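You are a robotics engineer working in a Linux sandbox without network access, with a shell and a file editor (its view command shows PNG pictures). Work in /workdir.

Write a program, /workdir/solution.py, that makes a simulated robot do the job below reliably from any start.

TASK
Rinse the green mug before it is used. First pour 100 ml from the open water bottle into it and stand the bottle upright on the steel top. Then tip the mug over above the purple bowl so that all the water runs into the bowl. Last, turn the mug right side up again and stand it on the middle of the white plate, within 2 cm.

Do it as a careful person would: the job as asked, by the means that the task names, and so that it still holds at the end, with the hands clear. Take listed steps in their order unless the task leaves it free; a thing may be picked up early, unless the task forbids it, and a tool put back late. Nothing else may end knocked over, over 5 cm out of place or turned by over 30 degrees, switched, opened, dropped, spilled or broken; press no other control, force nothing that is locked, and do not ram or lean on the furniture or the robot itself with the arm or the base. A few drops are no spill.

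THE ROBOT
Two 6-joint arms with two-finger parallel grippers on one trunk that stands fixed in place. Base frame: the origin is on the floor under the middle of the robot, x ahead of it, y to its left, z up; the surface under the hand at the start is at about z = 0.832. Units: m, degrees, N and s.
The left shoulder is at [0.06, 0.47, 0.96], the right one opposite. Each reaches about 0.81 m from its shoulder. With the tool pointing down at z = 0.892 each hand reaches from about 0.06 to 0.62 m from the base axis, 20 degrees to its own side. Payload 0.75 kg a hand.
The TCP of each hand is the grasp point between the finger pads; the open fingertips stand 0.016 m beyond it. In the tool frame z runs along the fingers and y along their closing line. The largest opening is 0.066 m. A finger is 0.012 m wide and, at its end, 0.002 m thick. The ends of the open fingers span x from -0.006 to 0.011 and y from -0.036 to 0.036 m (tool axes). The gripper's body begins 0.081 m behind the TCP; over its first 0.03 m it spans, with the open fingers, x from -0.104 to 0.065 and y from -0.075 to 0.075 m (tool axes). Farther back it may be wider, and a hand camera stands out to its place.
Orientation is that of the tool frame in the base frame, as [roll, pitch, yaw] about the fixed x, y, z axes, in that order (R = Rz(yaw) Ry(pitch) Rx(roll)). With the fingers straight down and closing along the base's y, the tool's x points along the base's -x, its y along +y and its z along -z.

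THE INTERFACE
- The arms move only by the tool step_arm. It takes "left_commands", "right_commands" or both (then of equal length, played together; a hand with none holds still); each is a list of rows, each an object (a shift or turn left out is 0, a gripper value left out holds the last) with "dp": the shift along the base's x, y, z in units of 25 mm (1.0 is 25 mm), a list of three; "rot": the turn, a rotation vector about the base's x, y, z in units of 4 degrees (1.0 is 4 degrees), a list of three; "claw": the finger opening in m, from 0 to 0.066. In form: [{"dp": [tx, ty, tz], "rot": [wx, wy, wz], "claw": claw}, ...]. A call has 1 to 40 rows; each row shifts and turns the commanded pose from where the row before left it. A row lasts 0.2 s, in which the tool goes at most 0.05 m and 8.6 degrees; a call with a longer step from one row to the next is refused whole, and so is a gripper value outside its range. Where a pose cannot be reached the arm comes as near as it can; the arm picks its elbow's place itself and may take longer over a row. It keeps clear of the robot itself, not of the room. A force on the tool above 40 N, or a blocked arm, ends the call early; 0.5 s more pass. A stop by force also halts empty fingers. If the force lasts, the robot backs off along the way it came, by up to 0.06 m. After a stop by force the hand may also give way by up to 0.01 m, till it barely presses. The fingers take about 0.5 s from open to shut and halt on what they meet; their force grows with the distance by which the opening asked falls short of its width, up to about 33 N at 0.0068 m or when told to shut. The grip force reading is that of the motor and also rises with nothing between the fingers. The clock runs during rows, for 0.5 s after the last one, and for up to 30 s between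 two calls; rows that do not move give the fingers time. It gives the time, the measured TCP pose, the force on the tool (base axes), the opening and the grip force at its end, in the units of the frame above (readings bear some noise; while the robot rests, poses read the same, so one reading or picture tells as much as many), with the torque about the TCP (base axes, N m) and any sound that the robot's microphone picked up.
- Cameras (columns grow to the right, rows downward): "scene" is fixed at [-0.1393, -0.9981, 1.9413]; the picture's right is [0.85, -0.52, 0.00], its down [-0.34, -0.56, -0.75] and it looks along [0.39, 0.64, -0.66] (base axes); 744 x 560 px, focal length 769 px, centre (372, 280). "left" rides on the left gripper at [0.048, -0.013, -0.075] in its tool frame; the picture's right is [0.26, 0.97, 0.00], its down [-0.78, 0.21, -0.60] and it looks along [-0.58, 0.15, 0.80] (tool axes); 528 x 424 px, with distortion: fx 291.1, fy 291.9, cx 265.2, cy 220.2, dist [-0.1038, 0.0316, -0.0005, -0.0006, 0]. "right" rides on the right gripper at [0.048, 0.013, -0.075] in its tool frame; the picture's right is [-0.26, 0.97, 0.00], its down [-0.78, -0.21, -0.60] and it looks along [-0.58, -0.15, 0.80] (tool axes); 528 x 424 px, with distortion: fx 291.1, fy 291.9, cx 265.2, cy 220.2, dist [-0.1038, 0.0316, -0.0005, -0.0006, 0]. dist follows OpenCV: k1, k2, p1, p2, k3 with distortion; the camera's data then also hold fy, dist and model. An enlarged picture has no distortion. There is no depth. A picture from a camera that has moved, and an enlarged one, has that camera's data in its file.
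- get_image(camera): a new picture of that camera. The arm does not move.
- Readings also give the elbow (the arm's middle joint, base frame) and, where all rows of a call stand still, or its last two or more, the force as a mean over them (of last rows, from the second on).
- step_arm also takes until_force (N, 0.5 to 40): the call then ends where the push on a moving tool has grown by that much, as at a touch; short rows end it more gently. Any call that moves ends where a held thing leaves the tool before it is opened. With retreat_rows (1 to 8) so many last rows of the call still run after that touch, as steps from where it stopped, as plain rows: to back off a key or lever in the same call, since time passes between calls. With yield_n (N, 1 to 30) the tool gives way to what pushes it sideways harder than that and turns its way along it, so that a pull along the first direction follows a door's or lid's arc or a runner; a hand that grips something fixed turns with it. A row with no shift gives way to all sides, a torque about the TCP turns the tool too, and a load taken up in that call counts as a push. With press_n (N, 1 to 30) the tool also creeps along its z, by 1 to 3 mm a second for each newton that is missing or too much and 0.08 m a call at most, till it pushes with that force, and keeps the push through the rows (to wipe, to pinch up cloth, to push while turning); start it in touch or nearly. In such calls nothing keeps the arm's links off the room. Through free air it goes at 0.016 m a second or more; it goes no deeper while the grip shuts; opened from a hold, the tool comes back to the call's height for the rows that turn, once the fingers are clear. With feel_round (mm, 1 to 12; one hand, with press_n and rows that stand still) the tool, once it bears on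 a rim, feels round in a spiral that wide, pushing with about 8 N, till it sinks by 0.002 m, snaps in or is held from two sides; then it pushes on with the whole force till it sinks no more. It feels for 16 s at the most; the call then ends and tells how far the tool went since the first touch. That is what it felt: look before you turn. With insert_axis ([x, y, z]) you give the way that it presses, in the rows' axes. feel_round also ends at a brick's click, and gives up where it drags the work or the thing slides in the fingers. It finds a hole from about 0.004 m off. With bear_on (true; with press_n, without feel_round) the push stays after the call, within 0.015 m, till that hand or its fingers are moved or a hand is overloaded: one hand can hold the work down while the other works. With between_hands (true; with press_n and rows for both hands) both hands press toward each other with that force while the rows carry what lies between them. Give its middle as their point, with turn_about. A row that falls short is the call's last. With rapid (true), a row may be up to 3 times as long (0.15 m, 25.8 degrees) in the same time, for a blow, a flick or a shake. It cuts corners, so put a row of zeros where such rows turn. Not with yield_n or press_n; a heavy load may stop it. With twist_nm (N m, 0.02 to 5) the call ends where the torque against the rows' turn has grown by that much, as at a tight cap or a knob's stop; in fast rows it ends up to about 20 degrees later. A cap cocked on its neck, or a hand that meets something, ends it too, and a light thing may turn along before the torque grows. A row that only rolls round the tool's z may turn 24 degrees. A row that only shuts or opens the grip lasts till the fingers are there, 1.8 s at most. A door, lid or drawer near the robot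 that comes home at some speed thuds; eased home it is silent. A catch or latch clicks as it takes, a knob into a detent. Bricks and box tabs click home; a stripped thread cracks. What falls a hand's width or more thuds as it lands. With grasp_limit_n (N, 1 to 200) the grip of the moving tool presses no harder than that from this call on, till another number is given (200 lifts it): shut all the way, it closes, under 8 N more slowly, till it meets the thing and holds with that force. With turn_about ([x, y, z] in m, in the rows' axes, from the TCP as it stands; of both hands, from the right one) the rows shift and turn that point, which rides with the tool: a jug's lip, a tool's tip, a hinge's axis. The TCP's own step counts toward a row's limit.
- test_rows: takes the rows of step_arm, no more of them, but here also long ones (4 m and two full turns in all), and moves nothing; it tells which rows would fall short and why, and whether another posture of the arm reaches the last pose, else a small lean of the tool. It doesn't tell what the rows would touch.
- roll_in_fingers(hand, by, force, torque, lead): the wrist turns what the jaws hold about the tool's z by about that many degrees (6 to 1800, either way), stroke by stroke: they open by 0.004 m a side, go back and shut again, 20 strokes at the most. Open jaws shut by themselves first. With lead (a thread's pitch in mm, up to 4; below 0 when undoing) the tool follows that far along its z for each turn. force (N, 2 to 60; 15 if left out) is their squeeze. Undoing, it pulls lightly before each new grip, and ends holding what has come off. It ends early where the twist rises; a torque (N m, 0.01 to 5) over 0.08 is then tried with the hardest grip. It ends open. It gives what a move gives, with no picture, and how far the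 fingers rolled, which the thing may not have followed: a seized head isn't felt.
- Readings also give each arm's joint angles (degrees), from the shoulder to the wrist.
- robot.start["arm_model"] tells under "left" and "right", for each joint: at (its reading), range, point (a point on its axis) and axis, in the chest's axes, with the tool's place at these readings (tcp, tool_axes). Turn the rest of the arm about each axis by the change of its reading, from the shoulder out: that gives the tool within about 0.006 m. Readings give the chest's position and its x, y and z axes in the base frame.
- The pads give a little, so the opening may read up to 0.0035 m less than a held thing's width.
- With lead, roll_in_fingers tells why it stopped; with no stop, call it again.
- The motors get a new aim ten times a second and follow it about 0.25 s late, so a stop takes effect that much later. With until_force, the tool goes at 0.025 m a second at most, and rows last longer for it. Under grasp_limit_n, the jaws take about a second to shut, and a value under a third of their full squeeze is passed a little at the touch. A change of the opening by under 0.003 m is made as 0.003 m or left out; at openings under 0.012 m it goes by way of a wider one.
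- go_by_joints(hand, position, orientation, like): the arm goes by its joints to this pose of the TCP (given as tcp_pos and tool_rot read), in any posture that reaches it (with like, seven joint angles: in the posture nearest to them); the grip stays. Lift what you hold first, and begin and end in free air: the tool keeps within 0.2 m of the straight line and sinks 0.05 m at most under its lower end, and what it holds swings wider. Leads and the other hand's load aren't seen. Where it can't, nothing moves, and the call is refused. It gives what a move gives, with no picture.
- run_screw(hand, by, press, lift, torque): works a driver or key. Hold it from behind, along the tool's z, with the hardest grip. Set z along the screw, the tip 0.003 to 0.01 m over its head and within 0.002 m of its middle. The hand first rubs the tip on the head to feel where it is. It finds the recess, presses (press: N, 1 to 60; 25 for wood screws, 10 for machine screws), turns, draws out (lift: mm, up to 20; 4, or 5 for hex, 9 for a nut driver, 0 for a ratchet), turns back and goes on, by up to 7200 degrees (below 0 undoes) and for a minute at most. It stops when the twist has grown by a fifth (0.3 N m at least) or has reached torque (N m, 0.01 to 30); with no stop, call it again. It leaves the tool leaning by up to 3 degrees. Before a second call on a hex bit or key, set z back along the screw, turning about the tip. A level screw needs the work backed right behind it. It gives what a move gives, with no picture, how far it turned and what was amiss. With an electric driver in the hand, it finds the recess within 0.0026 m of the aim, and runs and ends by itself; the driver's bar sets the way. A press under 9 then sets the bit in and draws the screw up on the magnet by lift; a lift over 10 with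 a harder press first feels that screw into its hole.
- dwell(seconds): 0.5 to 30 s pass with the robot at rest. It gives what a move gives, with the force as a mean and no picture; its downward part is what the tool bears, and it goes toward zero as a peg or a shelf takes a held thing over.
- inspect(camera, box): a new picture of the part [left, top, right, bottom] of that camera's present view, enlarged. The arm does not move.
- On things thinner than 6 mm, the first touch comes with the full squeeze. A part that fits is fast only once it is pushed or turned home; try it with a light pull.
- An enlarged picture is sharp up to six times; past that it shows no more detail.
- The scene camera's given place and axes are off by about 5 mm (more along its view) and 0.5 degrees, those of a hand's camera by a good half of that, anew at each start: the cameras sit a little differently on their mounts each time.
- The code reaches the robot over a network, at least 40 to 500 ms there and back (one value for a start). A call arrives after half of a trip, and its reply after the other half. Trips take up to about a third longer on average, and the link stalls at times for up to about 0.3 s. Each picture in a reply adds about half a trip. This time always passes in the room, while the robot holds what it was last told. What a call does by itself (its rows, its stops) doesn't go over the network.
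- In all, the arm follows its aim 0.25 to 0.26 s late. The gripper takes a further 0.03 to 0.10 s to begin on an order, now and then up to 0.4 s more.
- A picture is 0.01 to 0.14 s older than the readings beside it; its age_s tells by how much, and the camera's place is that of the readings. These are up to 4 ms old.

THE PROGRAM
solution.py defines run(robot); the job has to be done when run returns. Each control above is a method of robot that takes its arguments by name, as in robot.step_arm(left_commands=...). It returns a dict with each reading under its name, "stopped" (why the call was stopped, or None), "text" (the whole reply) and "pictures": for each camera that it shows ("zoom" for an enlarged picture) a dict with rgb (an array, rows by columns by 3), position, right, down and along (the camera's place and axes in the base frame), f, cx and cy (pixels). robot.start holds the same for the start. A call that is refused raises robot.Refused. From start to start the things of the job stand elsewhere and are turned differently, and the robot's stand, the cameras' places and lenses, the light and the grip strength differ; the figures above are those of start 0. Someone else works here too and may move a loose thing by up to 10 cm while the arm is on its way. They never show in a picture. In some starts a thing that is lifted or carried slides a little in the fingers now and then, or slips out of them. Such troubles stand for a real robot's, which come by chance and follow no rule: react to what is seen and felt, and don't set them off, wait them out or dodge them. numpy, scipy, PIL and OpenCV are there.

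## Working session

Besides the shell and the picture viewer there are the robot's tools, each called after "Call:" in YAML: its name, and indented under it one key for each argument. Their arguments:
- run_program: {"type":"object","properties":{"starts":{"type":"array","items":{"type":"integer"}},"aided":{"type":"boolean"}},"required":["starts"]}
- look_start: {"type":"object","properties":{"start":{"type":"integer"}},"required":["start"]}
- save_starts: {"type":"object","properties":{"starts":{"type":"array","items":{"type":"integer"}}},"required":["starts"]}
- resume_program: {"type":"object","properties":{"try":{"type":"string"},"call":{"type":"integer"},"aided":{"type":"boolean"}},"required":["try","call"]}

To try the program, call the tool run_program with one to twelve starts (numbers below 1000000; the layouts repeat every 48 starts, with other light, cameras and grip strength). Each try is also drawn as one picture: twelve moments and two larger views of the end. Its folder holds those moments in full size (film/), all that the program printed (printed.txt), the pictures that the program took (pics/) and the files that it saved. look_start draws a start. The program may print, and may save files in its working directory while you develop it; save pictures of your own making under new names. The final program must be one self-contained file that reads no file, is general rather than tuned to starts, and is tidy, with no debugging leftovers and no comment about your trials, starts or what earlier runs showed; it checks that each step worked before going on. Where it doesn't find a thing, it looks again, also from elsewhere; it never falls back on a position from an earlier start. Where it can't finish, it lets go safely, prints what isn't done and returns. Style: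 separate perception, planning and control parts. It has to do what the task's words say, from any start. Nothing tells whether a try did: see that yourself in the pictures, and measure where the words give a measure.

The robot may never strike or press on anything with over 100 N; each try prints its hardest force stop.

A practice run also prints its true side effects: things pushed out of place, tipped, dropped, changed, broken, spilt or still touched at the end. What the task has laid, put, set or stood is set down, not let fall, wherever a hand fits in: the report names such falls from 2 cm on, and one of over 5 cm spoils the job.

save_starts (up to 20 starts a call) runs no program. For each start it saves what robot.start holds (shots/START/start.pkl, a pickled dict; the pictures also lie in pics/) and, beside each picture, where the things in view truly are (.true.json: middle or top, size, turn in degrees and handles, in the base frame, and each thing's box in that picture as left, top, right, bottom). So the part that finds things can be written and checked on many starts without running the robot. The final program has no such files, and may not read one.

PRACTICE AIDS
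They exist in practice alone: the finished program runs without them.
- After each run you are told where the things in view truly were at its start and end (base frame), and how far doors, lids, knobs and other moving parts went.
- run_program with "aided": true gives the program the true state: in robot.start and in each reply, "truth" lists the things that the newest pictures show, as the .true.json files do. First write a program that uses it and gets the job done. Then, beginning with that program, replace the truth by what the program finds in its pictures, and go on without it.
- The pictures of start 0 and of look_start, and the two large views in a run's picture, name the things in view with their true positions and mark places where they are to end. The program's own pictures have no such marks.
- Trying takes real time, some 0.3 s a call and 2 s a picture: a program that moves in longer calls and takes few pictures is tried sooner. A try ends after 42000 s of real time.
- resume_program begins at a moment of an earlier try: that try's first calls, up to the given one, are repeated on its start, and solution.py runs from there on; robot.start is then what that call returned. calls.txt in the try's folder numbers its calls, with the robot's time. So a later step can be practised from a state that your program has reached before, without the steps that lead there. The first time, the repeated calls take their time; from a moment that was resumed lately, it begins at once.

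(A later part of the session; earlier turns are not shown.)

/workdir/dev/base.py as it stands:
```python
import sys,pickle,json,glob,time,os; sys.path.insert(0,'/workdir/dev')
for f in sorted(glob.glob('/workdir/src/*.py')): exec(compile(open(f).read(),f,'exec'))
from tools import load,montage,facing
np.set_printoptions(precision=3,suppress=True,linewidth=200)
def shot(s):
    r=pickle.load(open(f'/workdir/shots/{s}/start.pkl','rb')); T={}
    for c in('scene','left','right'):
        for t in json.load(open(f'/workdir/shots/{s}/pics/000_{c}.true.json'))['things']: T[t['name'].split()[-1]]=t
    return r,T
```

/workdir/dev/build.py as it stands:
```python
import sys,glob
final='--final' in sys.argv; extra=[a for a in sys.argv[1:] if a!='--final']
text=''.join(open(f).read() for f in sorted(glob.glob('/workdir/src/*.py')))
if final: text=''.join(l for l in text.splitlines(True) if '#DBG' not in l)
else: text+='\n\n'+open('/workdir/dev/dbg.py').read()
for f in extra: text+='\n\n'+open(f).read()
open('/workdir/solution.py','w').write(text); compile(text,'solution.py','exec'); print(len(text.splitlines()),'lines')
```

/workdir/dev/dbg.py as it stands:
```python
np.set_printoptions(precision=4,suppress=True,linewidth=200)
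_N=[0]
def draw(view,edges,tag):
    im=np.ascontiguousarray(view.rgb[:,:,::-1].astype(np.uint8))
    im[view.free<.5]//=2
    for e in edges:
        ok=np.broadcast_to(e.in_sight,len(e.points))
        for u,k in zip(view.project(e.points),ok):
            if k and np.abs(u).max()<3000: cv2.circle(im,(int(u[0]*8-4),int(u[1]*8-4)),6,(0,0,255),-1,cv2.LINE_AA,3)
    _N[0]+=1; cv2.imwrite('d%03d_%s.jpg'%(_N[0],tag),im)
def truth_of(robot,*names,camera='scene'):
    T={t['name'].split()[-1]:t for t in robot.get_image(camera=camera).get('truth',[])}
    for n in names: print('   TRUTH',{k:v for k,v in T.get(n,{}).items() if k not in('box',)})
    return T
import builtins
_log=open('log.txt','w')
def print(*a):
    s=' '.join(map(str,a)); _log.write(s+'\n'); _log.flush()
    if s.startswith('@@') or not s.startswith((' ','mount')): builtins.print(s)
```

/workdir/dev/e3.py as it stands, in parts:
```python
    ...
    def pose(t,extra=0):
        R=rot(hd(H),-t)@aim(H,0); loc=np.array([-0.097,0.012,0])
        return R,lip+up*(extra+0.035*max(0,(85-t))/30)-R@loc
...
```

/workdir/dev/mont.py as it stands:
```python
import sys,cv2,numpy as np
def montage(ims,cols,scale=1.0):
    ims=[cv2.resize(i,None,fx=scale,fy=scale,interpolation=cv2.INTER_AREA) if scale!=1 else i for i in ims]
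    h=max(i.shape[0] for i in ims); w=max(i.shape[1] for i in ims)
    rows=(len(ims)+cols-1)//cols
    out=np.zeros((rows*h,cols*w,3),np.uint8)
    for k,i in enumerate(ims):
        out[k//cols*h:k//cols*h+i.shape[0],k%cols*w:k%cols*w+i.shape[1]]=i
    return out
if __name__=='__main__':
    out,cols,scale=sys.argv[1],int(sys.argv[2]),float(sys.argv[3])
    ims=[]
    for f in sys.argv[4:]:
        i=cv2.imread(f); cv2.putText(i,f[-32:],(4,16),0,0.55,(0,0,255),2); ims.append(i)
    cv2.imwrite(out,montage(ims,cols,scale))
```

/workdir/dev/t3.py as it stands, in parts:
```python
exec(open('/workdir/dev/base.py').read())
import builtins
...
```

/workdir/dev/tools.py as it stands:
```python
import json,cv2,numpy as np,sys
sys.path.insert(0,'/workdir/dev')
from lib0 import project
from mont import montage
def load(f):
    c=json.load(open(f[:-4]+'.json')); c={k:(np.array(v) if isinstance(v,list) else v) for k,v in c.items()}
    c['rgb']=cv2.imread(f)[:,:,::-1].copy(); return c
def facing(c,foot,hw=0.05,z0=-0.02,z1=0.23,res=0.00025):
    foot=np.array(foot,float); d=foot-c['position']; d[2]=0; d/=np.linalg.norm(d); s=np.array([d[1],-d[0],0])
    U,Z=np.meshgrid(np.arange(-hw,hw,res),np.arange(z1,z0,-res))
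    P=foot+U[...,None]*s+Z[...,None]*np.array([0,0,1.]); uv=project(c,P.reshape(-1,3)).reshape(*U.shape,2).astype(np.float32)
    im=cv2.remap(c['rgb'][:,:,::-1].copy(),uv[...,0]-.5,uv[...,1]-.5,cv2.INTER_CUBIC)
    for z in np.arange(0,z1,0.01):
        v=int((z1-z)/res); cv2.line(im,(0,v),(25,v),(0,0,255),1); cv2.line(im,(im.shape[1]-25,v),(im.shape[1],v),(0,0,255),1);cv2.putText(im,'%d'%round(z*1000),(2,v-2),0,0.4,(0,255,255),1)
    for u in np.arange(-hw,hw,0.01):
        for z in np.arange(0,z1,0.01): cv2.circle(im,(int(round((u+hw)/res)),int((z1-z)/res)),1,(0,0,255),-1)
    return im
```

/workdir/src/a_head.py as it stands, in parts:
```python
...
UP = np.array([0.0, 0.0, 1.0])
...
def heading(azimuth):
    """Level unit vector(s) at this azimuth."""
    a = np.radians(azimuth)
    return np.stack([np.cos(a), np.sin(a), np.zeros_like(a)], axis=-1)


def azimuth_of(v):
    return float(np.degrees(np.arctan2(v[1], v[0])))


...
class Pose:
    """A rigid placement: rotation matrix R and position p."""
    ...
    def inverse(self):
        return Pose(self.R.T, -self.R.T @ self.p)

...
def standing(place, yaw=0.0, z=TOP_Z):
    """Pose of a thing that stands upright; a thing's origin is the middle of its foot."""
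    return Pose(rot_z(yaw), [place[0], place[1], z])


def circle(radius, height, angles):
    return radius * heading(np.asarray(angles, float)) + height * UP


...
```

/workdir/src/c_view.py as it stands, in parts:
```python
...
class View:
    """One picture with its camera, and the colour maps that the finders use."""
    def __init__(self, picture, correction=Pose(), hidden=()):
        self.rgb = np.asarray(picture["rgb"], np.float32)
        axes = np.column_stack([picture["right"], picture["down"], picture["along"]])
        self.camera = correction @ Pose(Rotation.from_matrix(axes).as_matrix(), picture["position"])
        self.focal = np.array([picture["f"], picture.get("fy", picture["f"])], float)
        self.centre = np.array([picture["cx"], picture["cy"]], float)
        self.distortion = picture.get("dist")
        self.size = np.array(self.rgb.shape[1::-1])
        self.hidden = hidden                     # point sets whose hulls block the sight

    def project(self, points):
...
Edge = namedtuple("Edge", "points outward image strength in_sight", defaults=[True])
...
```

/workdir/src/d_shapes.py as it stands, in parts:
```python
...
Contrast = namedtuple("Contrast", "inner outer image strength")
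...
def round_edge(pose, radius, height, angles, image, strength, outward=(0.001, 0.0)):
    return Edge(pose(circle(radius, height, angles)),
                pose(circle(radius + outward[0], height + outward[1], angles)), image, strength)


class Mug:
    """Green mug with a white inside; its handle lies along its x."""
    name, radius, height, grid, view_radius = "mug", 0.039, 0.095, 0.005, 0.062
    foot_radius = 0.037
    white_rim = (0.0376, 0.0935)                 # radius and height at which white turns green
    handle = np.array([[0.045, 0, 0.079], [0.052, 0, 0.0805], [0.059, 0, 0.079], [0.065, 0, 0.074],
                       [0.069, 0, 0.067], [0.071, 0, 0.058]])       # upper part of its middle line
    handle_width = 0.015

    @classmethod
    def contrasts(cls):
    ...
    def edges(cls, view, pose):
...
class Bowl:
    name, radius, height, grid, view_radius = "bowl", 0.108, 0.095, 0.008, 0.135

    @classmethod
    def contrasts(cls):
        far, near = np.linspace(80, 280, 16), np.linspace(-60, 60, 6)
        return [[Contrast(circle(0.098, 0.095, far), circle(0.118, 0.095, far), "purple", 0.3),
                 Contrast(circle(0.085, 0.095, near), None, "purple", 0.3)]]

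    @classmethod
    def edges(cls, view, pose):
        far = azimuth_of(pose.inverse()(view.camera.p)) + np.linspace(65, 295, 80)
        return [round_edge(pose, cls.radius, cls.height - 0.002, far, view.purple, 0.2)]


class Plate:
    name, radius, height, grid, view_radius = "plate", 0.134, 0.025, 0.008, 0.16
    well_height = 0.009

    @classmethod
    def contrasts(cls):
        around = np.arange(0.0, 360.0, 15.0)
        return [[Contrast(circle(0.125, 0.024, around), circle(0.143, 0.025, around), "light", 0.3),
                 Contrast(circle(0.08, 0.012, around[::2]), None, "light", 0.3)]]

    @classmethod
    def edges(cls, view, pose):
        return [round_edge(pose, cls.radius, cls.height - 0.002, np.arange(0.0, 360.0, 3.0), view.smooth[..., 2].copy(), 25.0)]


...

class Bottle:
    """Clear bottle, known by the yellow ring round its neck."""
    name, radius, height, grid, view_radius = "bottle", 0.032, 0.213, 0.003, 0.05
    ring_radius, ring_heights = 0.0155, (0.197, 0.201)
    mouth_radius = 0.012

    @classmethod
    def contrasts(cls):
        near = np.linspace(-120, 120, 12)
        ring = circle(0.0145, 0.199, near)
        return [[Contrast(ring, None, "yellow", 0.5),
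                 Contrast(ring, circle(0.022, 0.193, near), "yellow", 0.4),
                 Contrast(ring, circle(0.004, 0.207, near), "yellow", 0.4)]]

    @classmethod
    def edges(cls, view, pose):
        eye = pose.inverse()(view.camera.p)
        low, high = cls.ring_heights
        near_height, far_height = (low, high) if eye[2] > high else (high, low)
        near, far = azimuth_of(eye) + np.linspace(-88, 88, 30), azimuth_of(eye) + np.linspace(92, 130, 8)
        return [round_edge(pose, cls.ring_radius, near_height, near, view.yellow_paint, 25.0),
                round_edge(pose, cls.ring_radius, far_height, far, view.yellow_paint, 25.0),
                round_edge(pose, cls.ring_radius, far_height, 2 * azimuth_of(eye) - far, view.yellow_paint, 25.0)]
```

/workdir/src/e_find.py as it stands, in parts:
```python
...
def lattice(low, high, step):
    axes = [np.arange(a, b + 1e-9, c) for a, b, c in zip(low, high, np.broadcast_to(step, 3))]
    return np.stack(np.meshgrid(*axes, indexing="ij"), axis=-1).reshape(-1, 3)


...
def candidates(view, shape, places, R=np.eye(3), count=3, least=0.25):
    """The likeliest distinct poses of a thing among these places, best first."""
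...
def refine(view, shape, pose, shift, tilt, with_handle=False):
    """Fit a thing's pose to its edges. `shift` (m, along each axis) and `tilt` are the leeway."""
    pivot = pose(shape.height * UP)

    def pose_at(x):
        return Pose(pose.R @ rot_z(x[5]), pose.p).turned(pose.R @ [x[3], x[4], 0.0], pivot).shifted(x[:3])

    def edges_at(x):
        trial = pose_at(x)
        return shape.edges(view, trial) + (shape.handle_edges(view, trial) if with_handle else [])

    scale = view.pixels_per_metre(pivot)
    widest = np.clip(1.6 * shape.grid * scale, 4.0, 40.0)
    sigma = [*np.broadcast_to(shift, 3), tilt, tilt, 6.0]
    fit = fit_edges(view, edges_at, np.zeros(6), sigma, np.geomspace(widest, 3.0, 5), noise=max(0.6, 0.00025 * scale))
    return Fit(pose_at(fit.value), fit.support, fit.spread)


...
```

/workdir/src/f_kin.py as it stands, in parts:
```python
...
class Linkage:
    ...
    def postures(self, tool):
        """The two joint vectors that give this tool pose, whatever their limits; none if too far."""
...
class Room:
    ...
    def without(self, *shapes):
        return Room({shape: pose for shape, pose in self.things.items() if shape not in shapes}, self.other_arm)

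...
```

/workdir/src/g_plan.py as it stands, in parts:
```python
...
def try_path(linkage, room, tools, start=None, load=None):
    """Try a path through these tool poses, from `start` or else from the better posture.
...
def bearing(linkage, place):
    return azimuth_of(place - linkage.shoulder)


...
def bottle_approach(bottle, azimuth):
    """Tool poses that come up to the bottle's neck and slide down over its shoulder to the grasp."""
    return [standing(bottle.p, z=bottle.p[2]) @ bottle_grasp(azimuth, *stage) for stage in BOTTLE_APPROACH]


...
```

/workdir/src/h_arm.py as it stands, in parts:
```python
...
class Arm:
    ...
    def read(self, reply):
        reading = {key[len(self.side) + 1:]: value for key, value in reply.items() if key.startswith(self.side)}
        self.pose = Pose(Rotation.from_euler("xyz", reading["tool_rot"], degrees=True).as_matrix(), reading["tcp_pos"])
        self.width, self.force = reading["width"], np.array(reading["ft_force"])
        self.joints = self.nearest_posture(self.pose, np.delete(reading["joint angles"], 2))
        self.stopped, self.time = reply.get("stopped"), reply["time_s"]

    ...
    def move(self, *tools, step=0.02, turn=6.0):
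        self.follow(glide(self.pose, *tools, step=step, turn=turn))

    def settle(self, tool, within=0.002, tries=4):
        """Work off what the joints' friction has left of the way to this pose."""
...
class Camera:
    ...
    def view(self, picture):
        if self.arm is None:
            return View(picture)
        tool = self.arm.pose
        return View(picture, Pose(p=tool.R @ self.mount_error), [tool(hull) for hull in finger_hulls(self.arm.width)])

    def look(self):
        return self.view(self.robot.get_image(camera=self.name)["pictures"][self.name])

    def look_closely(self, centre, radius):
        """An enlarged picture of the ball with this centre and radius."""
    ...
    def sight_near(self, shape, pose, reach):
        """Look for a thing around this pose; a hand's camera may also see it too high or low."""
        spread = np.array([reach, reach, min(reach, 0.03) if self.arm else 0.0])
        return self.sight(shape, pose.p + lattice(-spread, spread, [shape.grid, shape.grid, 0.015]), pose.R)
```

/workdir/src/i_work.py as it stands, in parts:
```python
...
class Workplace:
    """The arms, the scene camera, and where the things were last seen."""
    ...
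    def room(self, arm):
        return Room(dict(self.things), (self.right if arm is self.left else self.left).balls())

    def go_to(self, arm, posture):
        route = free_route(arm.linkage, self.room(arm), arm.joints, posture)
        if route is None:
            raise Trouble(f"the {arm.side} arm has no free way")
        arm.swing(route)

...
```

Call:
run_program:
  starts: [0,1,2,3,4,5]
  aided: true

```text
start 0: the program ran to its end; ended at 18 s after 26 calls; force stops 0; side effects: water is still touched; picture: runs/019_start0/film.png
truly, at the start (base frame, m): sparkling water bottle middle [0.446, -0.427, 0.938], turned -70.0 degrees; mug middle [0.251, 0.098, 0.879], turned -90.0 degrees; steel draining top top [0.54, -0.06, 0.832], turned -90.0 degrees; purple mixing bowl middle [0.662, 0.16, 0.879], turned 158.0 degrees; dinner plate middle [0.37, -0.137, 0.844], turned -90.0 degrees; lid middle [0.48, -0.3, 0.838], turned -90.0 degrees
truly, at the end (base frame, m): sparkling water bottle middle [0.445, -0.426, 0.939], turned -71.0 degrees; mug middle [0.251, 0.098, 0.879], turned -90.0 degrees; steel draining top top [0.54, -0.06, 0.832], turned -90.0 degrees; purple mixing bowl middle [0.662, 0.16, 0.879], turned 158.0 degrees; dinner plate middle [0.37, -0.137, 0.844], turned -90.0 degrees; lid middle [0.48, -0.3, 0.838], turned -90.0 degrees
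@@ bottle [-8.  5.] mug [-9.  5.] plate [-8.  5.] bowl [-0. -1.] lid [-14.   0.] t 0.0
@@ lost at 3

start 1: the program ran to its end; ended at 10 s after 21 calls; force stops 0; side effects: none; picture: runs/019_start1/film.png
truly, at the start (base frame, m): sparkling water bottle middle [0.273, -0.28, 0.938], turned 68.0 degrees; mug middle [0.307, 0.229, 0.879], turned -90.0 degrees; steel draining top top [0.54, -0.01, 0.832], turned -90.0 degrees; purple mixing bowl middle [0.665, 0.037, 0.879], turned -15.0 degrees; dinner plate middle [0.325, -0.066, 0.844], turned 179.0 degrees; lid middle [0.48, -0.25, 0.838], turned -90.0 degrees
truly, at the end (base frame, m): sparkling water bottle middle [0.273, -0.28, 0.938], turned 68.0 degrees; mug middle [0.307, 0.229, 0.879], turned -90.0 degrees; steel draining top top [0.54, -0.01, 0.832], turned -90.0 degrees; purple mixing bowl middle [0.665, 0.037, 0.879], turned -15.0 degrees; dinner plate middle [0.325, -0.066, 0.844], turned 179.0 degrees; lid middle [0.48, -0.25, 0.838], turned -90.0 degrees
@@ bottle [ 4. -2.] mug [3. 2.] plate [ 4. -2.] bowl [-5.  2.] lid [  6. -10.] t 0.0
@@ lost at 2

start 2: the program ran to its end; ended at 21 s after 25 calls; force stops 0; side effects: none; picture: runs/019_start2/film.png
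truly, at the start (base frame, m): sparkling water bottle middle [0.36, -0.284, 0.938], turned 69.0 degrees; mug middle [0.388, 0.311, 0.879], turned -90.0 degrees; steel draining top top [0.59, -0.01, 0.832], turned -90.0 degrees; purple mixing bowl middle [0.736, 0.289, 0.879], turned -169.0 degrees; dinner plate middle [0.42, 0.09, 0.844], turned -90.0 degrees; lid middle [0.53, -0.25, 0.838], turned -90.0 degrees
truly, at the end (base frame, m): sparkling water bottle middle [0.36, -0.284, 0.938], turned 69.0 degrees; mug middle [0.388, 0.311, 0.879], turned -90.0 degrees; steel draining top top [0.59, -0.01, 0.832], turned -90.0 degrees; purple mixing bowl middle [0.736, 0.289, 0.879], turned -169.0 degrees; dinner plate middle [0.42, 0.09, 0.844], turned -90.0 degrees; lid middle [0.53, -0.25, 0.838], turned -90.0 degrees
@@ bottle [-6. -6.] mug [ 15. -13.] plate [12. -8.] bowl [ 21. -20.] lid [  4. -14.] t 8.2
@@ lost at 1

start 3: the program ran to its end; ended at 15 s after 22 calls; force stops 0; side effects: none; picture: runs/019_start3/film.png
truly, at the start (base frame, m): sparkling water bottle middle [0.327, -0.253, 0.938], turned 70.0 degrees; mug middle [0.319, 0.286, 0.879], turned -90.0 degrees; steel draining top top [0.54, -0.01, 0.832], turned -90.0 degrees; purple mixing bowl middle [0.696, 0.197, 0.879], turned 165.0 degrees; dinner plate middle [0.341, 0.039, 0.844], turned -81.0 degrees; lid middle [0.48, -0.25, 0.838], turned -90.0 degrees
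truly, at the end (base frame, m): sparkling water bottle middle [0.327, -0.253, 0.938], turned 70.0 degrees; mug middle [0.319, 0.286, 0.879], turned -90.0 degrees; steel draining top top [0.54, -0.01, 0.832], turned -90.0 degrees; purple mixing bowl middle [0.696, 0.197, 0.879], turned 165.0 degrees; dinner plate middle [0.341, 0.039, 0.844], turned -81.0 degrees; lid middle [0.48, -0.25, 0.838], turned -90.0 degrees
@@ bottle [-3. -3.] mug [-16.  -6.] plate [-13.  -2.] bowl [-6. -6.] lid [-10.  -6.] t 7.1
@@ lost at 1

start 4: the program ran to its end; ended at 9 s after 17 calls; force stops 0; side effects: none; picture: runs/019_start4/film.png
truly, at the start (base frame, m): sparkling water bottle middle [0.394, -0.216, 0.938], turned 168.0 degrees; mug middle [0.273, 0.319, 0.879], turned -90.0 degrees; steel draining top top [0.54, 0.04, 0.832], turned -90.0 degrees; purple mixing bowl middle [0.752, 0.265, 0.879], turned -45.0 degrees; dinner plate middle [0.426, 0.02, 0.844], turned -90.0 degrees
truly, at the end (base frame, m): sparkling water bottle middle [0.394, -0.216, 0.938], turned 168.0 degrees; mug middle [0.273, 0.319, 0.879], turned -90.0 degrees; steel draining top top [0.54, 0.04, 0.832], turned -90.0 degrees; purple mixing bowl middle [0.752, 0.265, 0.879], turned -45.0 degrees; dinner plate middle [0.426, 0.02, 0.844], turned -90.0 degrees; lid middle [0.48, -0.2, 0.838], turned -90.0 degrees
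@@ bottle [ 3. -7.] mug [  1. -10.] plate [ 3. -9.] bowl [-7. -5.] lid? t 0.0
@@ lost at 1

start 5: the program ran to its end; ended at 12 s after 16 calls; force stops 0; side effects: none; picture: runs/019_start5/film.png
truly, at the start (base frame, m): sparkling water bottle middle [0.267, -0.187, 0.938], turned -130.0 degrees; mug middle [0.342, 0.34, 0.879], turned -90.0 degrees; steel draining top top [0.54, -0.01, 0.832], turned -90.0 degrees; purple mixing bowl middle [0.725, 0.224, 0.879], turned -100.0 degrees; dinner plate middle [0.385, 0.014, 0.844], turned 4.0 degrees; lid middle [0.48, -0.25, 0.838], turned -90.0 degrees
truly, at the end (base frame, m): sparkling water bottle middle [0.267, -0.187, 0.938], turned -130.0 degrees; mug middle [0.342, 0.34, 0.879], turned -90.0 degrees; steel draining top top [0.54, -0.01, 0.832], turned -90.0 degrees; purple mixing bowl middle [0.725, 0.224, 0.879], turned -100.0 degrees; dinner plate middle [0.385, 0.014, 0.844], turned 4.0 degrees; lid middle [0.48, -0.25, 0.838], turned -90.0 degrees
@@ bottle [ 7. -8.] mug [10. -6.] plate [ 9. -9.] bowl [12.  4.] lid [ 6. -6.] t 0.0
@@ lost at 1
```

```bash
cd /workdir && grep -h "bottle" runs/019_start[0-4]/log.txt | grep sight | cut -c1-150; python3 dev/mont.py /tmp/m.jpg 4 0.55 $(ls runs/019_start0/d*bottle.jpg | head -5) $(ls runs/019_start2/d*bottle.jpg| head -4) $(ls runs/019_start4/d*bottle.jpg | head -3)
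```

```text
  sight scene bottle 0.7 [ 0.437 -0.424  0.832] fit [ 0.4375 -0.4217  0.832 ] 0.1 0.91 [0.4 0.4 0.5 0.7 0.7 6. ]
  sight right bottle 0.55 [ 0.4695 -0.4047  0.862 ] fit [ 0.4648 -0.4213  0.8517] 3.8 0.65 [3.  3.3 2.3 1.6 1.6 6. ]
  sight right bottle 0.35 [ 0.4526 -0.4241  0.8462] fit [ 0.4559 -0.4315  0.8423] 2.4 0.63 [1.3 1.5 1.5 1.7 1.9 6. ]
  sight right bottle 0.44 [ 0.4471 -0.429   0.8371] fit [ 0.4749 -0.4262  0.8446] 6.8 0.58 [1.1 1.3 1.6 2.7 1.8 6. ]
  sight scene bottle 0.46 [ 0.278 -0.283  0.832] fit [ 0.2768 -0.2818  0.832 ] 0.2 0.88 [0.3 0.3 0.5 0.7 0.7 6. ]
  sight right bottle 0.4 [ 0.2998 -0.3038  0.847 ] fit [ 0.303  -0.2902  0.8506] 1.6 0.65 [0.5 3.5 2.2 2.6 1.3 6. ]
  sight right bottle 0.25 [ 0.294  -0.275   0.8606] fit [ 0.299  -0.2744  0.8513] 4.2 0.63 [0.5 2.1 1.6 2.3 1.  6. ]
  sight right bottle 0.48 [ 0.2931 -0.2903  0.8458] fit [ 0.2989 -0.2785  0.852 ] 2.8 0.33 [1.  2.2 2.4 3.5 3.2 6. ]
  sight scene bottle 0.39 [ 0.515 -0.37   0.832] fit [ 0.5071 -0.3716  0.832 ] 0.0 0.33 [0.4 0.5 0.5 0.7 0.7 6. ]
  sight scene bottle 0.35 [ 0.305 -0.331  0.832] fit [ 0.3085 -0.3329  0.832 ] 0.0 0.04 [0.6 1.2 0.5 0.7 0.7 6. ]
  sight scene bottle 0.3 [0.407 0.029 0.832] fit [0.407 0.029 0.832] 0.0 0.0 [20.  20.   0.5  0.7  0.7  6. ]
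  sight right bottle 0.63 [ 0.356 -0.295  0.812] fit [ 0.3541 -0.3017  0.8157] 1.5 0.89 [0.7 1.  2.1 2.8 2.4 6. ]
  sight right bottle 0.75 [ 0.3499 -0.2222  0.847 ] fit [ 0.3568 -0.1963  0.8517] 3.9 0.69 [1.5 5.9 2.2 1.5 0.9 6. ]
  sight scene bottle 0.41 [ 0.398 -0.202  0.832] fit [ 0.398 -0.202  0.832] 0.0 0.0 [20.  20.   0.5  0.7  0.7  6. ]
  sight scene bottle 0.38 [ 0.491 -0.319  0.832] fit [ 0.4912 -0.3257  0.832 ] 0.0 0.31 [0.4 0.4 0.5 0.7 0.7 6. ]
  sight scene bottle 0.37 [0.374 0.083 0.832] fit [0.374 0.083 0.832] 0.0 0.0 [20.  20.   0.5  0.7  0.7  6. ]
  sight right bottle 0.72 [ 0.332 -0.256  0.832] fit [ 0.339  -0.2592  0.8355] 2.1 0.89 [0.6 1.1 1.8 2.4 2.1 6. ]
  sight right bottle 0.77 [ 0.3258 -0.2091  0.832 ] fit [ 0.3269 -0.1822  0.8373] 2.3 0.67 [1.1 5.8 1.6 1.4 0.9 6. ]
  sight scene bottle 0.61 [ 0.398 -0.223  0.832] fit [ 0.3972 -0.2228  0.832 ] 0.1 0.91 [0.2 0.3 0.5 0.7 0.7 6. ]
  sight right bottle 0.66 [ 0.4112 -0.1998  0.847 ] fit [ 0.4174 -0.2084  0.8412] 2.8 0.61 [1.1 4.9 1.9 1.6 1.  6. ]
```

View /tmp/m.jpg

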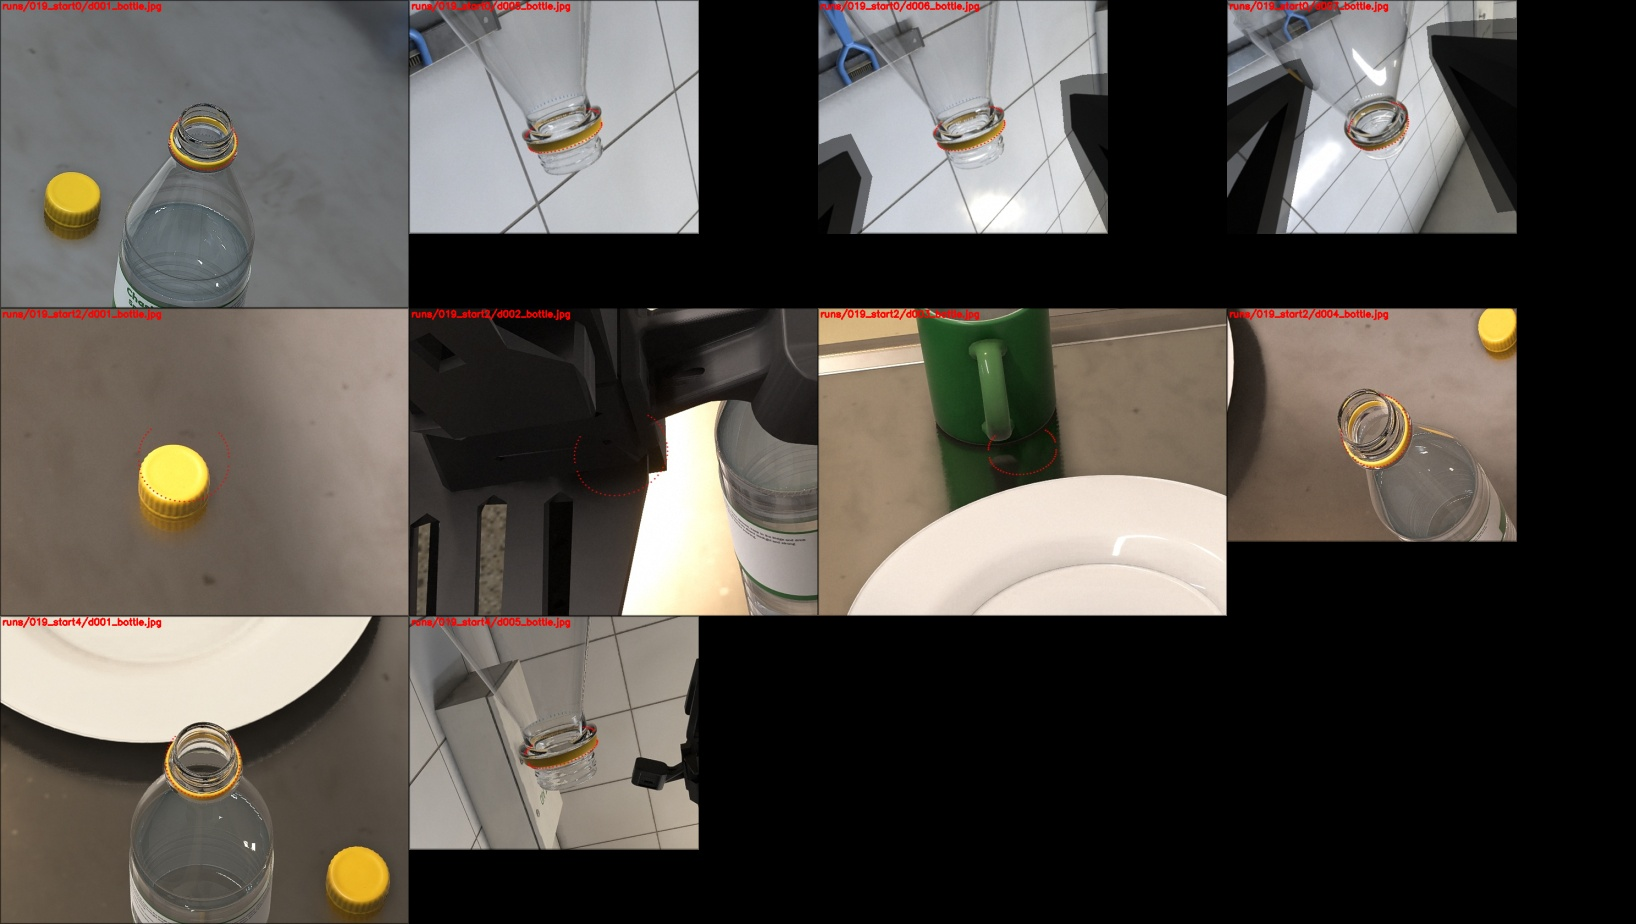

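```bash
cd /workdir && sed -i 's/^BOTTLE_APPROACH = .*/BOTTLE_APPROACH = ((0.15, 0.19), (0.07, 0.212), (0.0, 0.228), (0.0, BOTTLE_GRIP_HEIGHT))   # short of the axis, height/' src/g_plan.py && cat > dev/p3.py <<'E'
def run(robot):
    w=Workplace(robot); T=truth_of(robot); R=w.right
    for t in robot.start.get('truth',[]): T.setdefault(t['name'].split()[-1],t)
    for s in (Bottle,Mug,Plate,Bowl): w.things[s]=standing(T[s.name]['centre'])
    b=w.things[Bottle]
    for turn in (45,60,30,75,90,15):
        az=bearing(R.linkage,b.p)+turn; t=try_path(R.linkage,w.room(R).without(Bottle),bottle_approach(b,az))
        if t.ease>.8: break
    w.go_to(R,t.postures[0]); seen=b; out=[]; import pickle; S=[]
    for k in range(3):
        if k:
            tool=bottle_approach(seen,az)[k]; R.move(tool,step=.015); R.settle(tool,.0015)
        v=R.camera.look(); r=.05 if k==0 else .02
        c=candidates(v,Bottle,seen.p+lattice([-r,-r,-.03],[r,r,.03],.003),least=.05)[0]
        z=R.camera.look_closely(c(.199*UP),.035); f=refine(z,Bottle,c,.02,4.); now=f.value; S.append((v,z,now,R.pose))
        now=standing(now(.199*UP),z=now(.199*UP)[2]-.199); out.append(np.round((now.p-seen.p)*1e3,1)); seen=now
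    pickle.dump([(a.__dict__|{'camera':(a.camera.R,a.camera.p)},b.__dict__|{'camera':(b.camera.R,b.camera.p)},(c.R,c.p),(d.R,d.p)) for a,b,c,d in S],open('S.pkl','wb'))
    print('@@',*out)
E
python3 dev/build.py dev/p3.py
```

```text
1216 lines
```

Call:
run_program:
  starts: [1,2,3,5]
  aided: true

```text
start 1: the program ran to its end; ended at 10 s after 13 calls; force stops 0; side effects: none; picture: runs/020_start1/film.png
truly, at the start (base frame, m): sparkling water bottle middle [0.273, -0.28, 0.938], turned 68.0 degrees; mug middle [0.307, 0.229, 0.879], turned -90.0 degrees; steel draining top top [0.54, -0.01, 0.832], turned -90.0 degrees; purple mixing bowl middle [0.665, 0.037, 0.879], turned -15.0 degrees; dinner plate middle [0.325, -0.066, 0.844], turned 179.0 degrees; lid middle [0.48, -0.25, 0.838], turned -90.0 degrees
truly, at the end (base frame, m): sparkling water bottle middle [0.273, -0.28, 0.938], turned 68.0 degrees; mug middle [0.307, 0.229, 0.879], turned -90.0 degrees; steel draining top top [0.54, -0.01, 0.832], turned -90.0 degrees; purple mixing bowl middle [0.665, 0.037, 0.879], turned -15.0 degrees; dinner plate middle [0.325, -0.066, 0.844], turned 179.0 degrees; lid middle [0.48, -0.25, 0.838], turned -90.0 degrees
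@@ [22.9 16.8 33.2] [ -5.9  -3.1 -10.1] [  0.2 -12.3  -5.8]

start 2: the program ran to its end; ended at 11 s after 12 calls; force stops 0; side effects: none; picture: runs/020_start2/film.png
truly, at the start (base frame, m): sparkling water bottle middle [0.36, -0.284, 0.938], turned 69.0 degrees; mug middle [0.388, 0.311, 0.879], turned -90.0 degrees; steel draining top top [0.59, -0.01, 0.832], turned -90.0 degrees; purple mixing bowl middle [0.736, 0.289, 0.879], turned -169.0 degrees; dinner plate middle [0.42, 0.09, 0.844], turned -90.0 degrees; lid middle [0.53, -0.25, 0.838], turned -90.0 degrees
truly, at the end (base frame, m): sparkling water bottle middle [0.36, -0.284, 0.938], turned 69.0 degrees; mug middle [0.388, 0.311, 0.879], turned -90.0 degrees; steel draining top top [0.59, -0.01, 0.832], turned -90.0 degrees; purple mixing bowl middle [0.736, 0.289, 0.879], turned -169.0 degrees; dinner plate middle [0.42, 0.09, 0.844], turned -90.0 degrees; lid middle [0.53, -0.25, 0.838], turned -90.0 degrees
@@ [-10.2  57.3   8.7] [ 17.  -19.3  -2. ] [-1.2 -9.4  3.4]

start 3: the program ran to its end; ended at 9 s after 11 calls; force stops 0; side effects: none; picture: runs/020_start3/film.png
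truly, at the start (base frame, m): sparkling water bottle middle [0.327, -0.253, 0.938], turned 70.0 degrees; mug middle [0.319, 0.286, 0.879], turned -90.0 degrees; steel draining top top [0.54, -0.01, 0.832], turned -90.0 degrees; purple mixing bowl middle [0.696, 0.197, 0.879], turned 165.0 degrees; dinner plate middle [0.341, 0.039, 0.844], turned -81.0 degrees; lid middle [0.48, -0.25, 0.838], turned -90.0 degrees
truly, at the end (base frame, m): sparkling water bottle middle [0.327, -0.253, 0.938], turned 70.0 degrees; mug middle [0.319, 0.286, 0.879], turned -90.0 degrees; steel draining top top [0.54, -0.01, 0.832], turned -90.0 degrees; purple mixing bowl middle [0.696, 0.197, 0.879], turned 165.0 degrees; dinner plate middle [0.341, 0.039, 0.844], turned -81.0 degrees; lid middle [0.48, -0.25, 0.838], turned -90.0 degrees
@@ [-0.9 40.  -3.7] [  0.1 -18.7   3.1] [ 2.3 -9.7 -1.5]

start 5: the program ran to its end; ended at 11 s after 11 calls; force stops 0; side effects: none; picture: runs/020_start5/film.png
truly, at the start (base frame, m): sparkling water bottle middle [0.267, -0.187, 0.938], turned -130.0 degrees; mug middle [0.342, 0.34, 0.879], turned -90.0 degrees; steel draining top top [0.54, -0.01, 0.832], turned -90.0 degrees; purple mixing bowl middle [0.725, 0.224, 0.879], turned -100.0 degrees; dinner plate middle [0.385, 0.014, 0.844], turned 4.0 degrees; lid middle [0.48, -0.25, 0.838], turned -90.0 degrees
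truly, at the end (base frame, m): sparkling water bottle middle [0.267, -0.187, 0.938], turned -130.0 degrees; mug middle [0.342, 0.34, 0.879], turned -90.0 degrees; steel draining top top [0.54, -0.01, 0.832], turned -90.0 degrees; purple mixing bowl middle [0.725, 0.224, 0.879], turned -100.0 degrees; dinner plate middle [0.385, 0.014, 0.844], turned 4.0 degrees; lid middle [0.48, -0.25, 0.838], turned -90.0 degrees
@@ [-3.2 23.9 -2.9] [ 0.4 -7.3  3.4] [ -0.5 -10.2  -1.9]
```

```bash
cd /workdir && cat > dev/t5.py <<'E'
exec(open('/workdir/dev/base.py').read())
def mk(d):
    v=View.__new__(View); v.__dict__.update({k:d[k] for k in('rgb','focal','centre','distortion','size','hidden')}); v.camera=Pose(*d['camera']); return v
def ov(view,edges):
    im=np.ascontiguousarray(view.rgb[:,:,::-1].astype(np.uint8))
    for e in edges:
        for u in view.project(e.points): cv2.circle(im,(int(u[0]*8-4),int(u[1]*8-4)),6,(0,0,255),-1,cv2.LINE_AA,3)
    return im
ims=[]
for s in (1,2,3,5):
    S=pickle.load(open(f'runs/020_start{s}/S.pkl','rb')); out=[]
    for k,(a,b,c,d) in enumerate(S):
        v,z=mk(a),mk(b); p=Pose(*c); p=standing(p(.199*UP),z=p(.199*UP)[2]-.199)
        cs=candidates(v,Bottle,p.p+lattice([-.1,-.1,-.03],[.1,.1,.03],[.003,.003,.015]),least=.05)
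        f=refine(z,Bottle,p,.02,4.); r=f.value(.199*UP); out.append('%s d%.3f s%.2f c%.2f/%.3f'%(r,np.linalg.norm(r-z.camera.p),f.support,cs[0].score,np.linalg.norm(cs[0].p-p.p)))
        if k!=1: ims.append(ov(z,Bottle.edges(z,f.value))[82:342,84:444][::-1,::-1])
    print(s,*out)
cv2.imwrite('/tmp/m.jpg',montage(ims,4,1))
E
python3 dev/t5.py
```

```text
1 [ 0.297 -0.268  1.062] d0.249 s0.63 c0.61/0.041 [ 0.291 -0.284  1.05 ] d0.124 s0.91 c0.97/0.080 [ 0.288 -0.285  1.046] d0.056 s0.86 c0.93/0.001
2 [ 0.347 -0.234  1.037] d0.278 s0.73 c0.83/0.001 [ 0.367 -0.245  1.038] d0.139 s0.75 c0.91/0.102 [ 0.365 -0.255  1.039] d0.069 s0.41 c0.76/0.111
3 [ 0.325 -0.218  1.026] d0.262 s0.80 c0.90/0.073 [ 0.323 -0.24   1.027] d0.120 s0.70 c0.83/0.101 [ 0.324 -0.247  1.027] d0.059 s0.76 c0.94/0.054
5 [ 0.264 -0.161  1.029] d0.256 s0.73 c0.85/0.001 [ 0.264 -0.17   1.031] d0.141 s0.68 c0.79/0.049 [ 0.264 -0.182  1.029] d0.065 s0.57 c0.87/0.082
```

View /tmp/m.jpg

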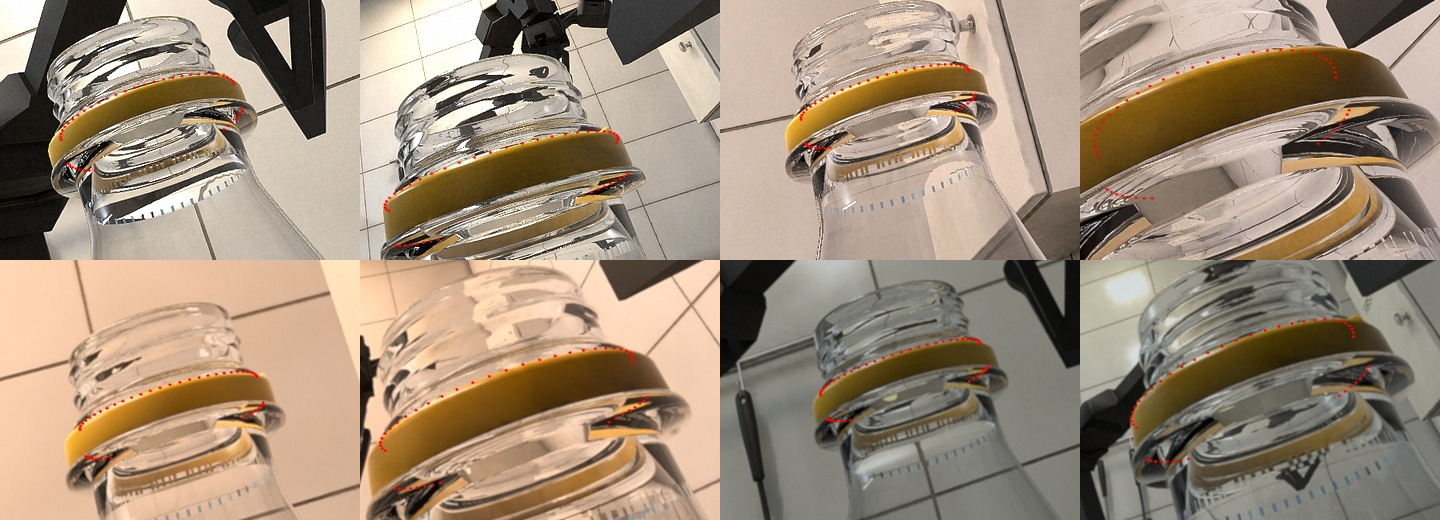

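```bash
cd /workdir && python3 - <<'E'
import re
s=open('src/d_shapes.py').read()
i=s.index('class Bottle:')
s=s[:i]+'''class Bottle:
    """Clear bottle, known by the yellow ring round its neck."""
    name, radius, height, grid, view_radius = "bottle", 0.032, 0.213, (0.003, 0.003, 0.003), 0.045
    ring_radius, ring_heights = 0.0155, (0.1967, 0.2013)
    ring = 0.199 * UP
    mouth_radius = 0.012

    @classmethod
    def contrasts(cls):
        near, front = np.linspace(-120, 120, 12), np.linspace(-55, 55, 6)
        ring, band = circle(0.0145, 0.199, near), circle(cls.ring_radius, 0.199, front)
        ends = np.array([[0.0, side, height] for height in (0.198, 0.199, 0.2) for side in (-1, 1)])
        from_above = [Contrast(ring, None, "yellow", 0.5),
                      Contrast(ring, circle(0.022, 0.193, near), "yellow", 0.4),
                      Contrast(ring, circle(0.004, 0.207, near), "yellow", 0.4)]
        from_aside = [Contrast(band, band + 0.005 * UP, "yellow", 0.5),
                      Contrast(band, band - 0.005 * UP, "yellow", 0.5),
                      Contrast(ends * [1, 0.013, 1] + [0.008, 0, 0], ends * [1, 0.0185, 1], "yellow", 0.5)]
        return [from_above, from_aside]

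    @classmethod
    def edges(cls, view, pose):
        eye = pose.inverse()(view.camera.p) - cls.ring
        towards, distance = azimuth_of(eye), np.hypot(eye[0], eye[1])
        low, high = cls.ring_heights
        if eye[2] > 0.55 * distance:
            far = np.linspace(92, 130, 8)
            return [round_edge(pose, cls.ring_radius, height, towards + angles, view.yellow_paint, 25.0)
                    for height, angles in ((low, np.linspace(-88, 88, 30)), (high, far), (high, -far))]
        edges = [round_edge(pose, cls.ring_radius, height, towards + np.linspace(-62, 62, 18), view.yellow, 0.3, (0.0, way))
                 for height, way in ((low, -0.001), (high, 0.001))]
        for side in (-1, 1):
            outward = heading(towards + side * np.degrees(np.arccos(min(cls.ring_radius / distance, 1.0))))
            end = cls.ring_radius * outward + np.linspace(low + 0.0012, high - 0.0008, 12)[:, None] * UP
            edges.append(Edge(pose(end), pose(end + 0.001 * outward), view.yellow, 0.3))
        return edges
'''
s=s.replace('"mug", 0.039, 0.095, 0.005,','"mug", 0.039, 0.095, (0.005, 0.005, 0.015),').replace('"bowl", 0.108, 0.095, 0.008,','"bowl", 0.108, 0.095, (0.008, 0.008, 0.015),').replace('"plate", 0.134, 0.025, 0.008,','"plate", 0.134, 0.025, (0.008, 0.008, 0.015),')
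open('src/d_shapes.py','w').write(s)
s=open('src/e_find.py').read()
s=s.replace("1.6 * shape.grid * scale","1.6 * shape.grid[0] * scale")
open('src/e_find.py','w').write(s)
s=open('src/h_arm.py').read()
s=s.replace("[shape.grid, shape.grid, 0.015]","shape.grid").replace("min(reach, 0.03) if","min(reach, 0.036) if")
open('src/h_arm.py','w').write(s)
s=open('dev/t5.py').read()
s=s.replace("lattice([-.1,-.1,-.03],[.1,.1,.03],[.003,.003,.015]),least=.05)","lattice([-.06,-.06,-.036],[.06,.06,.036],.003),least=.05)").replace("refine(z,Bottle,p,.02,4.)","refine(z,Bottle,cs[0],.02,4.)").replace("np.linalg.norm(cs[0].p-p.p)","np.linalg.norm(cs[0](.199*UP)-r)").replace("c%.2f/%.3f'%(","c%.2f/%.3f t%.0f'%(").replace("-r)))","-r),f.value.tilt))")
open('dev/t5.py','w').write(s)
E
time python3 dev/t5.py
```

```text
1 [ 0.299 -0.226  1.078] d0.294 s0.68 c0.87/0.018 t5 [ 0.284 -0.264  1.054] d0.146 s0.80 c0.97/0.061 t6 [ 0.286 -0.279  1.048] d0.062 s0.77 c0.95/0.013 t5
2 [ 0.344 -0.238  1.036] d0.274 s0.72 c0.93/0.004 t4 [ 0.355 -0.256  1.032] d0.123 s0.78 c0.95/0.003 t5 [ 0.357 -0.269  1.03 ] d0.051 s0.50 c0.89/0.018 t2
3 [ 0.32  -0.251  1.019] d0.229 s0.61 c0.92/0.026 t2 [ 0.322 -0.237  1.027] d0.123 s0.67 c0.92/0.004 t3 [ 0.325 -0.242  1.028] d0.065 s0.59 c0.96/0.012 t2
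5 [ 0.266 -0.185  1.022] d0.230 s0.75 c0.93/0.026 t1 [ 0.265 -0.187  1.025] d0.124 s0.62 c0.93/0.020 t1 [ 0.266 -0.172  1.034] d0.076 s0.58 c0.93/0.017 t5
real	0m2.813s
user	0m2.535s
sys	0m0.257s
```

View /tmp/m.jpg

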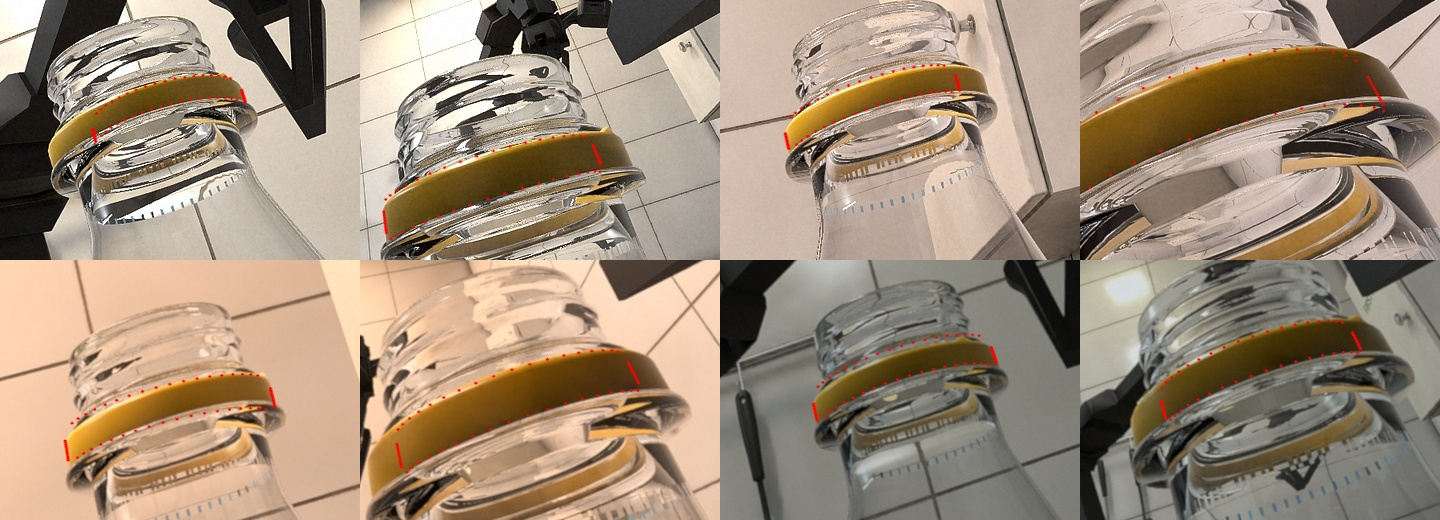

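```bash
cd /workdir && sed -i 's/(0.1967, 0.2013)/(0.1972, 0.2008)/; s/np.linspace(low + 0.0012, high - 0.0008, 12)/np.linspace(low + 0.001, high - 0.0006, 14)/; s/ends \* \[1, 0.013, 1\] + \[0.008, 0, 0\], ends \* \[1, 0.0185, 1\]/ends * [1, 0.0138, 1] + [0.006, 0, 0], ends * [1, 0.0175, 1]/; s/band + 0.005 \* UP/band + 0.004 * UP/; s/band - 0.005 \* UP/band - 0.004 * UP/' src/d_shapes.py && sed -i 's/scale, 4.0, 40.0)/scale, 4.0, 60.0)/' src/e_find.py && python3 dev/t5.py
```

```text
1 [ 0.298 -0.293  1.051] d0.221 s0.85 c0.79/0.042 t4 [ 0.294 -0.292  1.047] d0.116 s0.15 c0.97/0.092 t1 [ 0.292 -0.295  1.042] d0.046 s0.43 c0.95/0.031 t2
2 [ 0.34  -0.272  1.026] d0.238 s0.84 c0.88/0.016 t2 [ 0.395 -0.192  1.043] d0.198 s0.01 c0.91/0.013 t0 [ 0.391 -0.179  1.036] d0.147 s0.46 c0.86/0.017 t9
3 [ 0.32  -0.251  1.018] d0.228 s0.88 c0.90/0.098 t2 [ 0.321 -0.252  1.022] d0.108 s0.79 c0.88/0.012 t2 [ 0.322 -0.252  1.024] d0.054 s0.74 c0.96/0.023 t2
5 [ 0.266 -0.186  1.022] d0.230 s0.96 c0.87/0.026 t1 [ 0.265 -0.187  1.025] d0.124 s0.86 c0.91/0.011 t1 [ 0.264 -0.185  1.028] d0.061 s0.73 c0.87/0.005 t2
```

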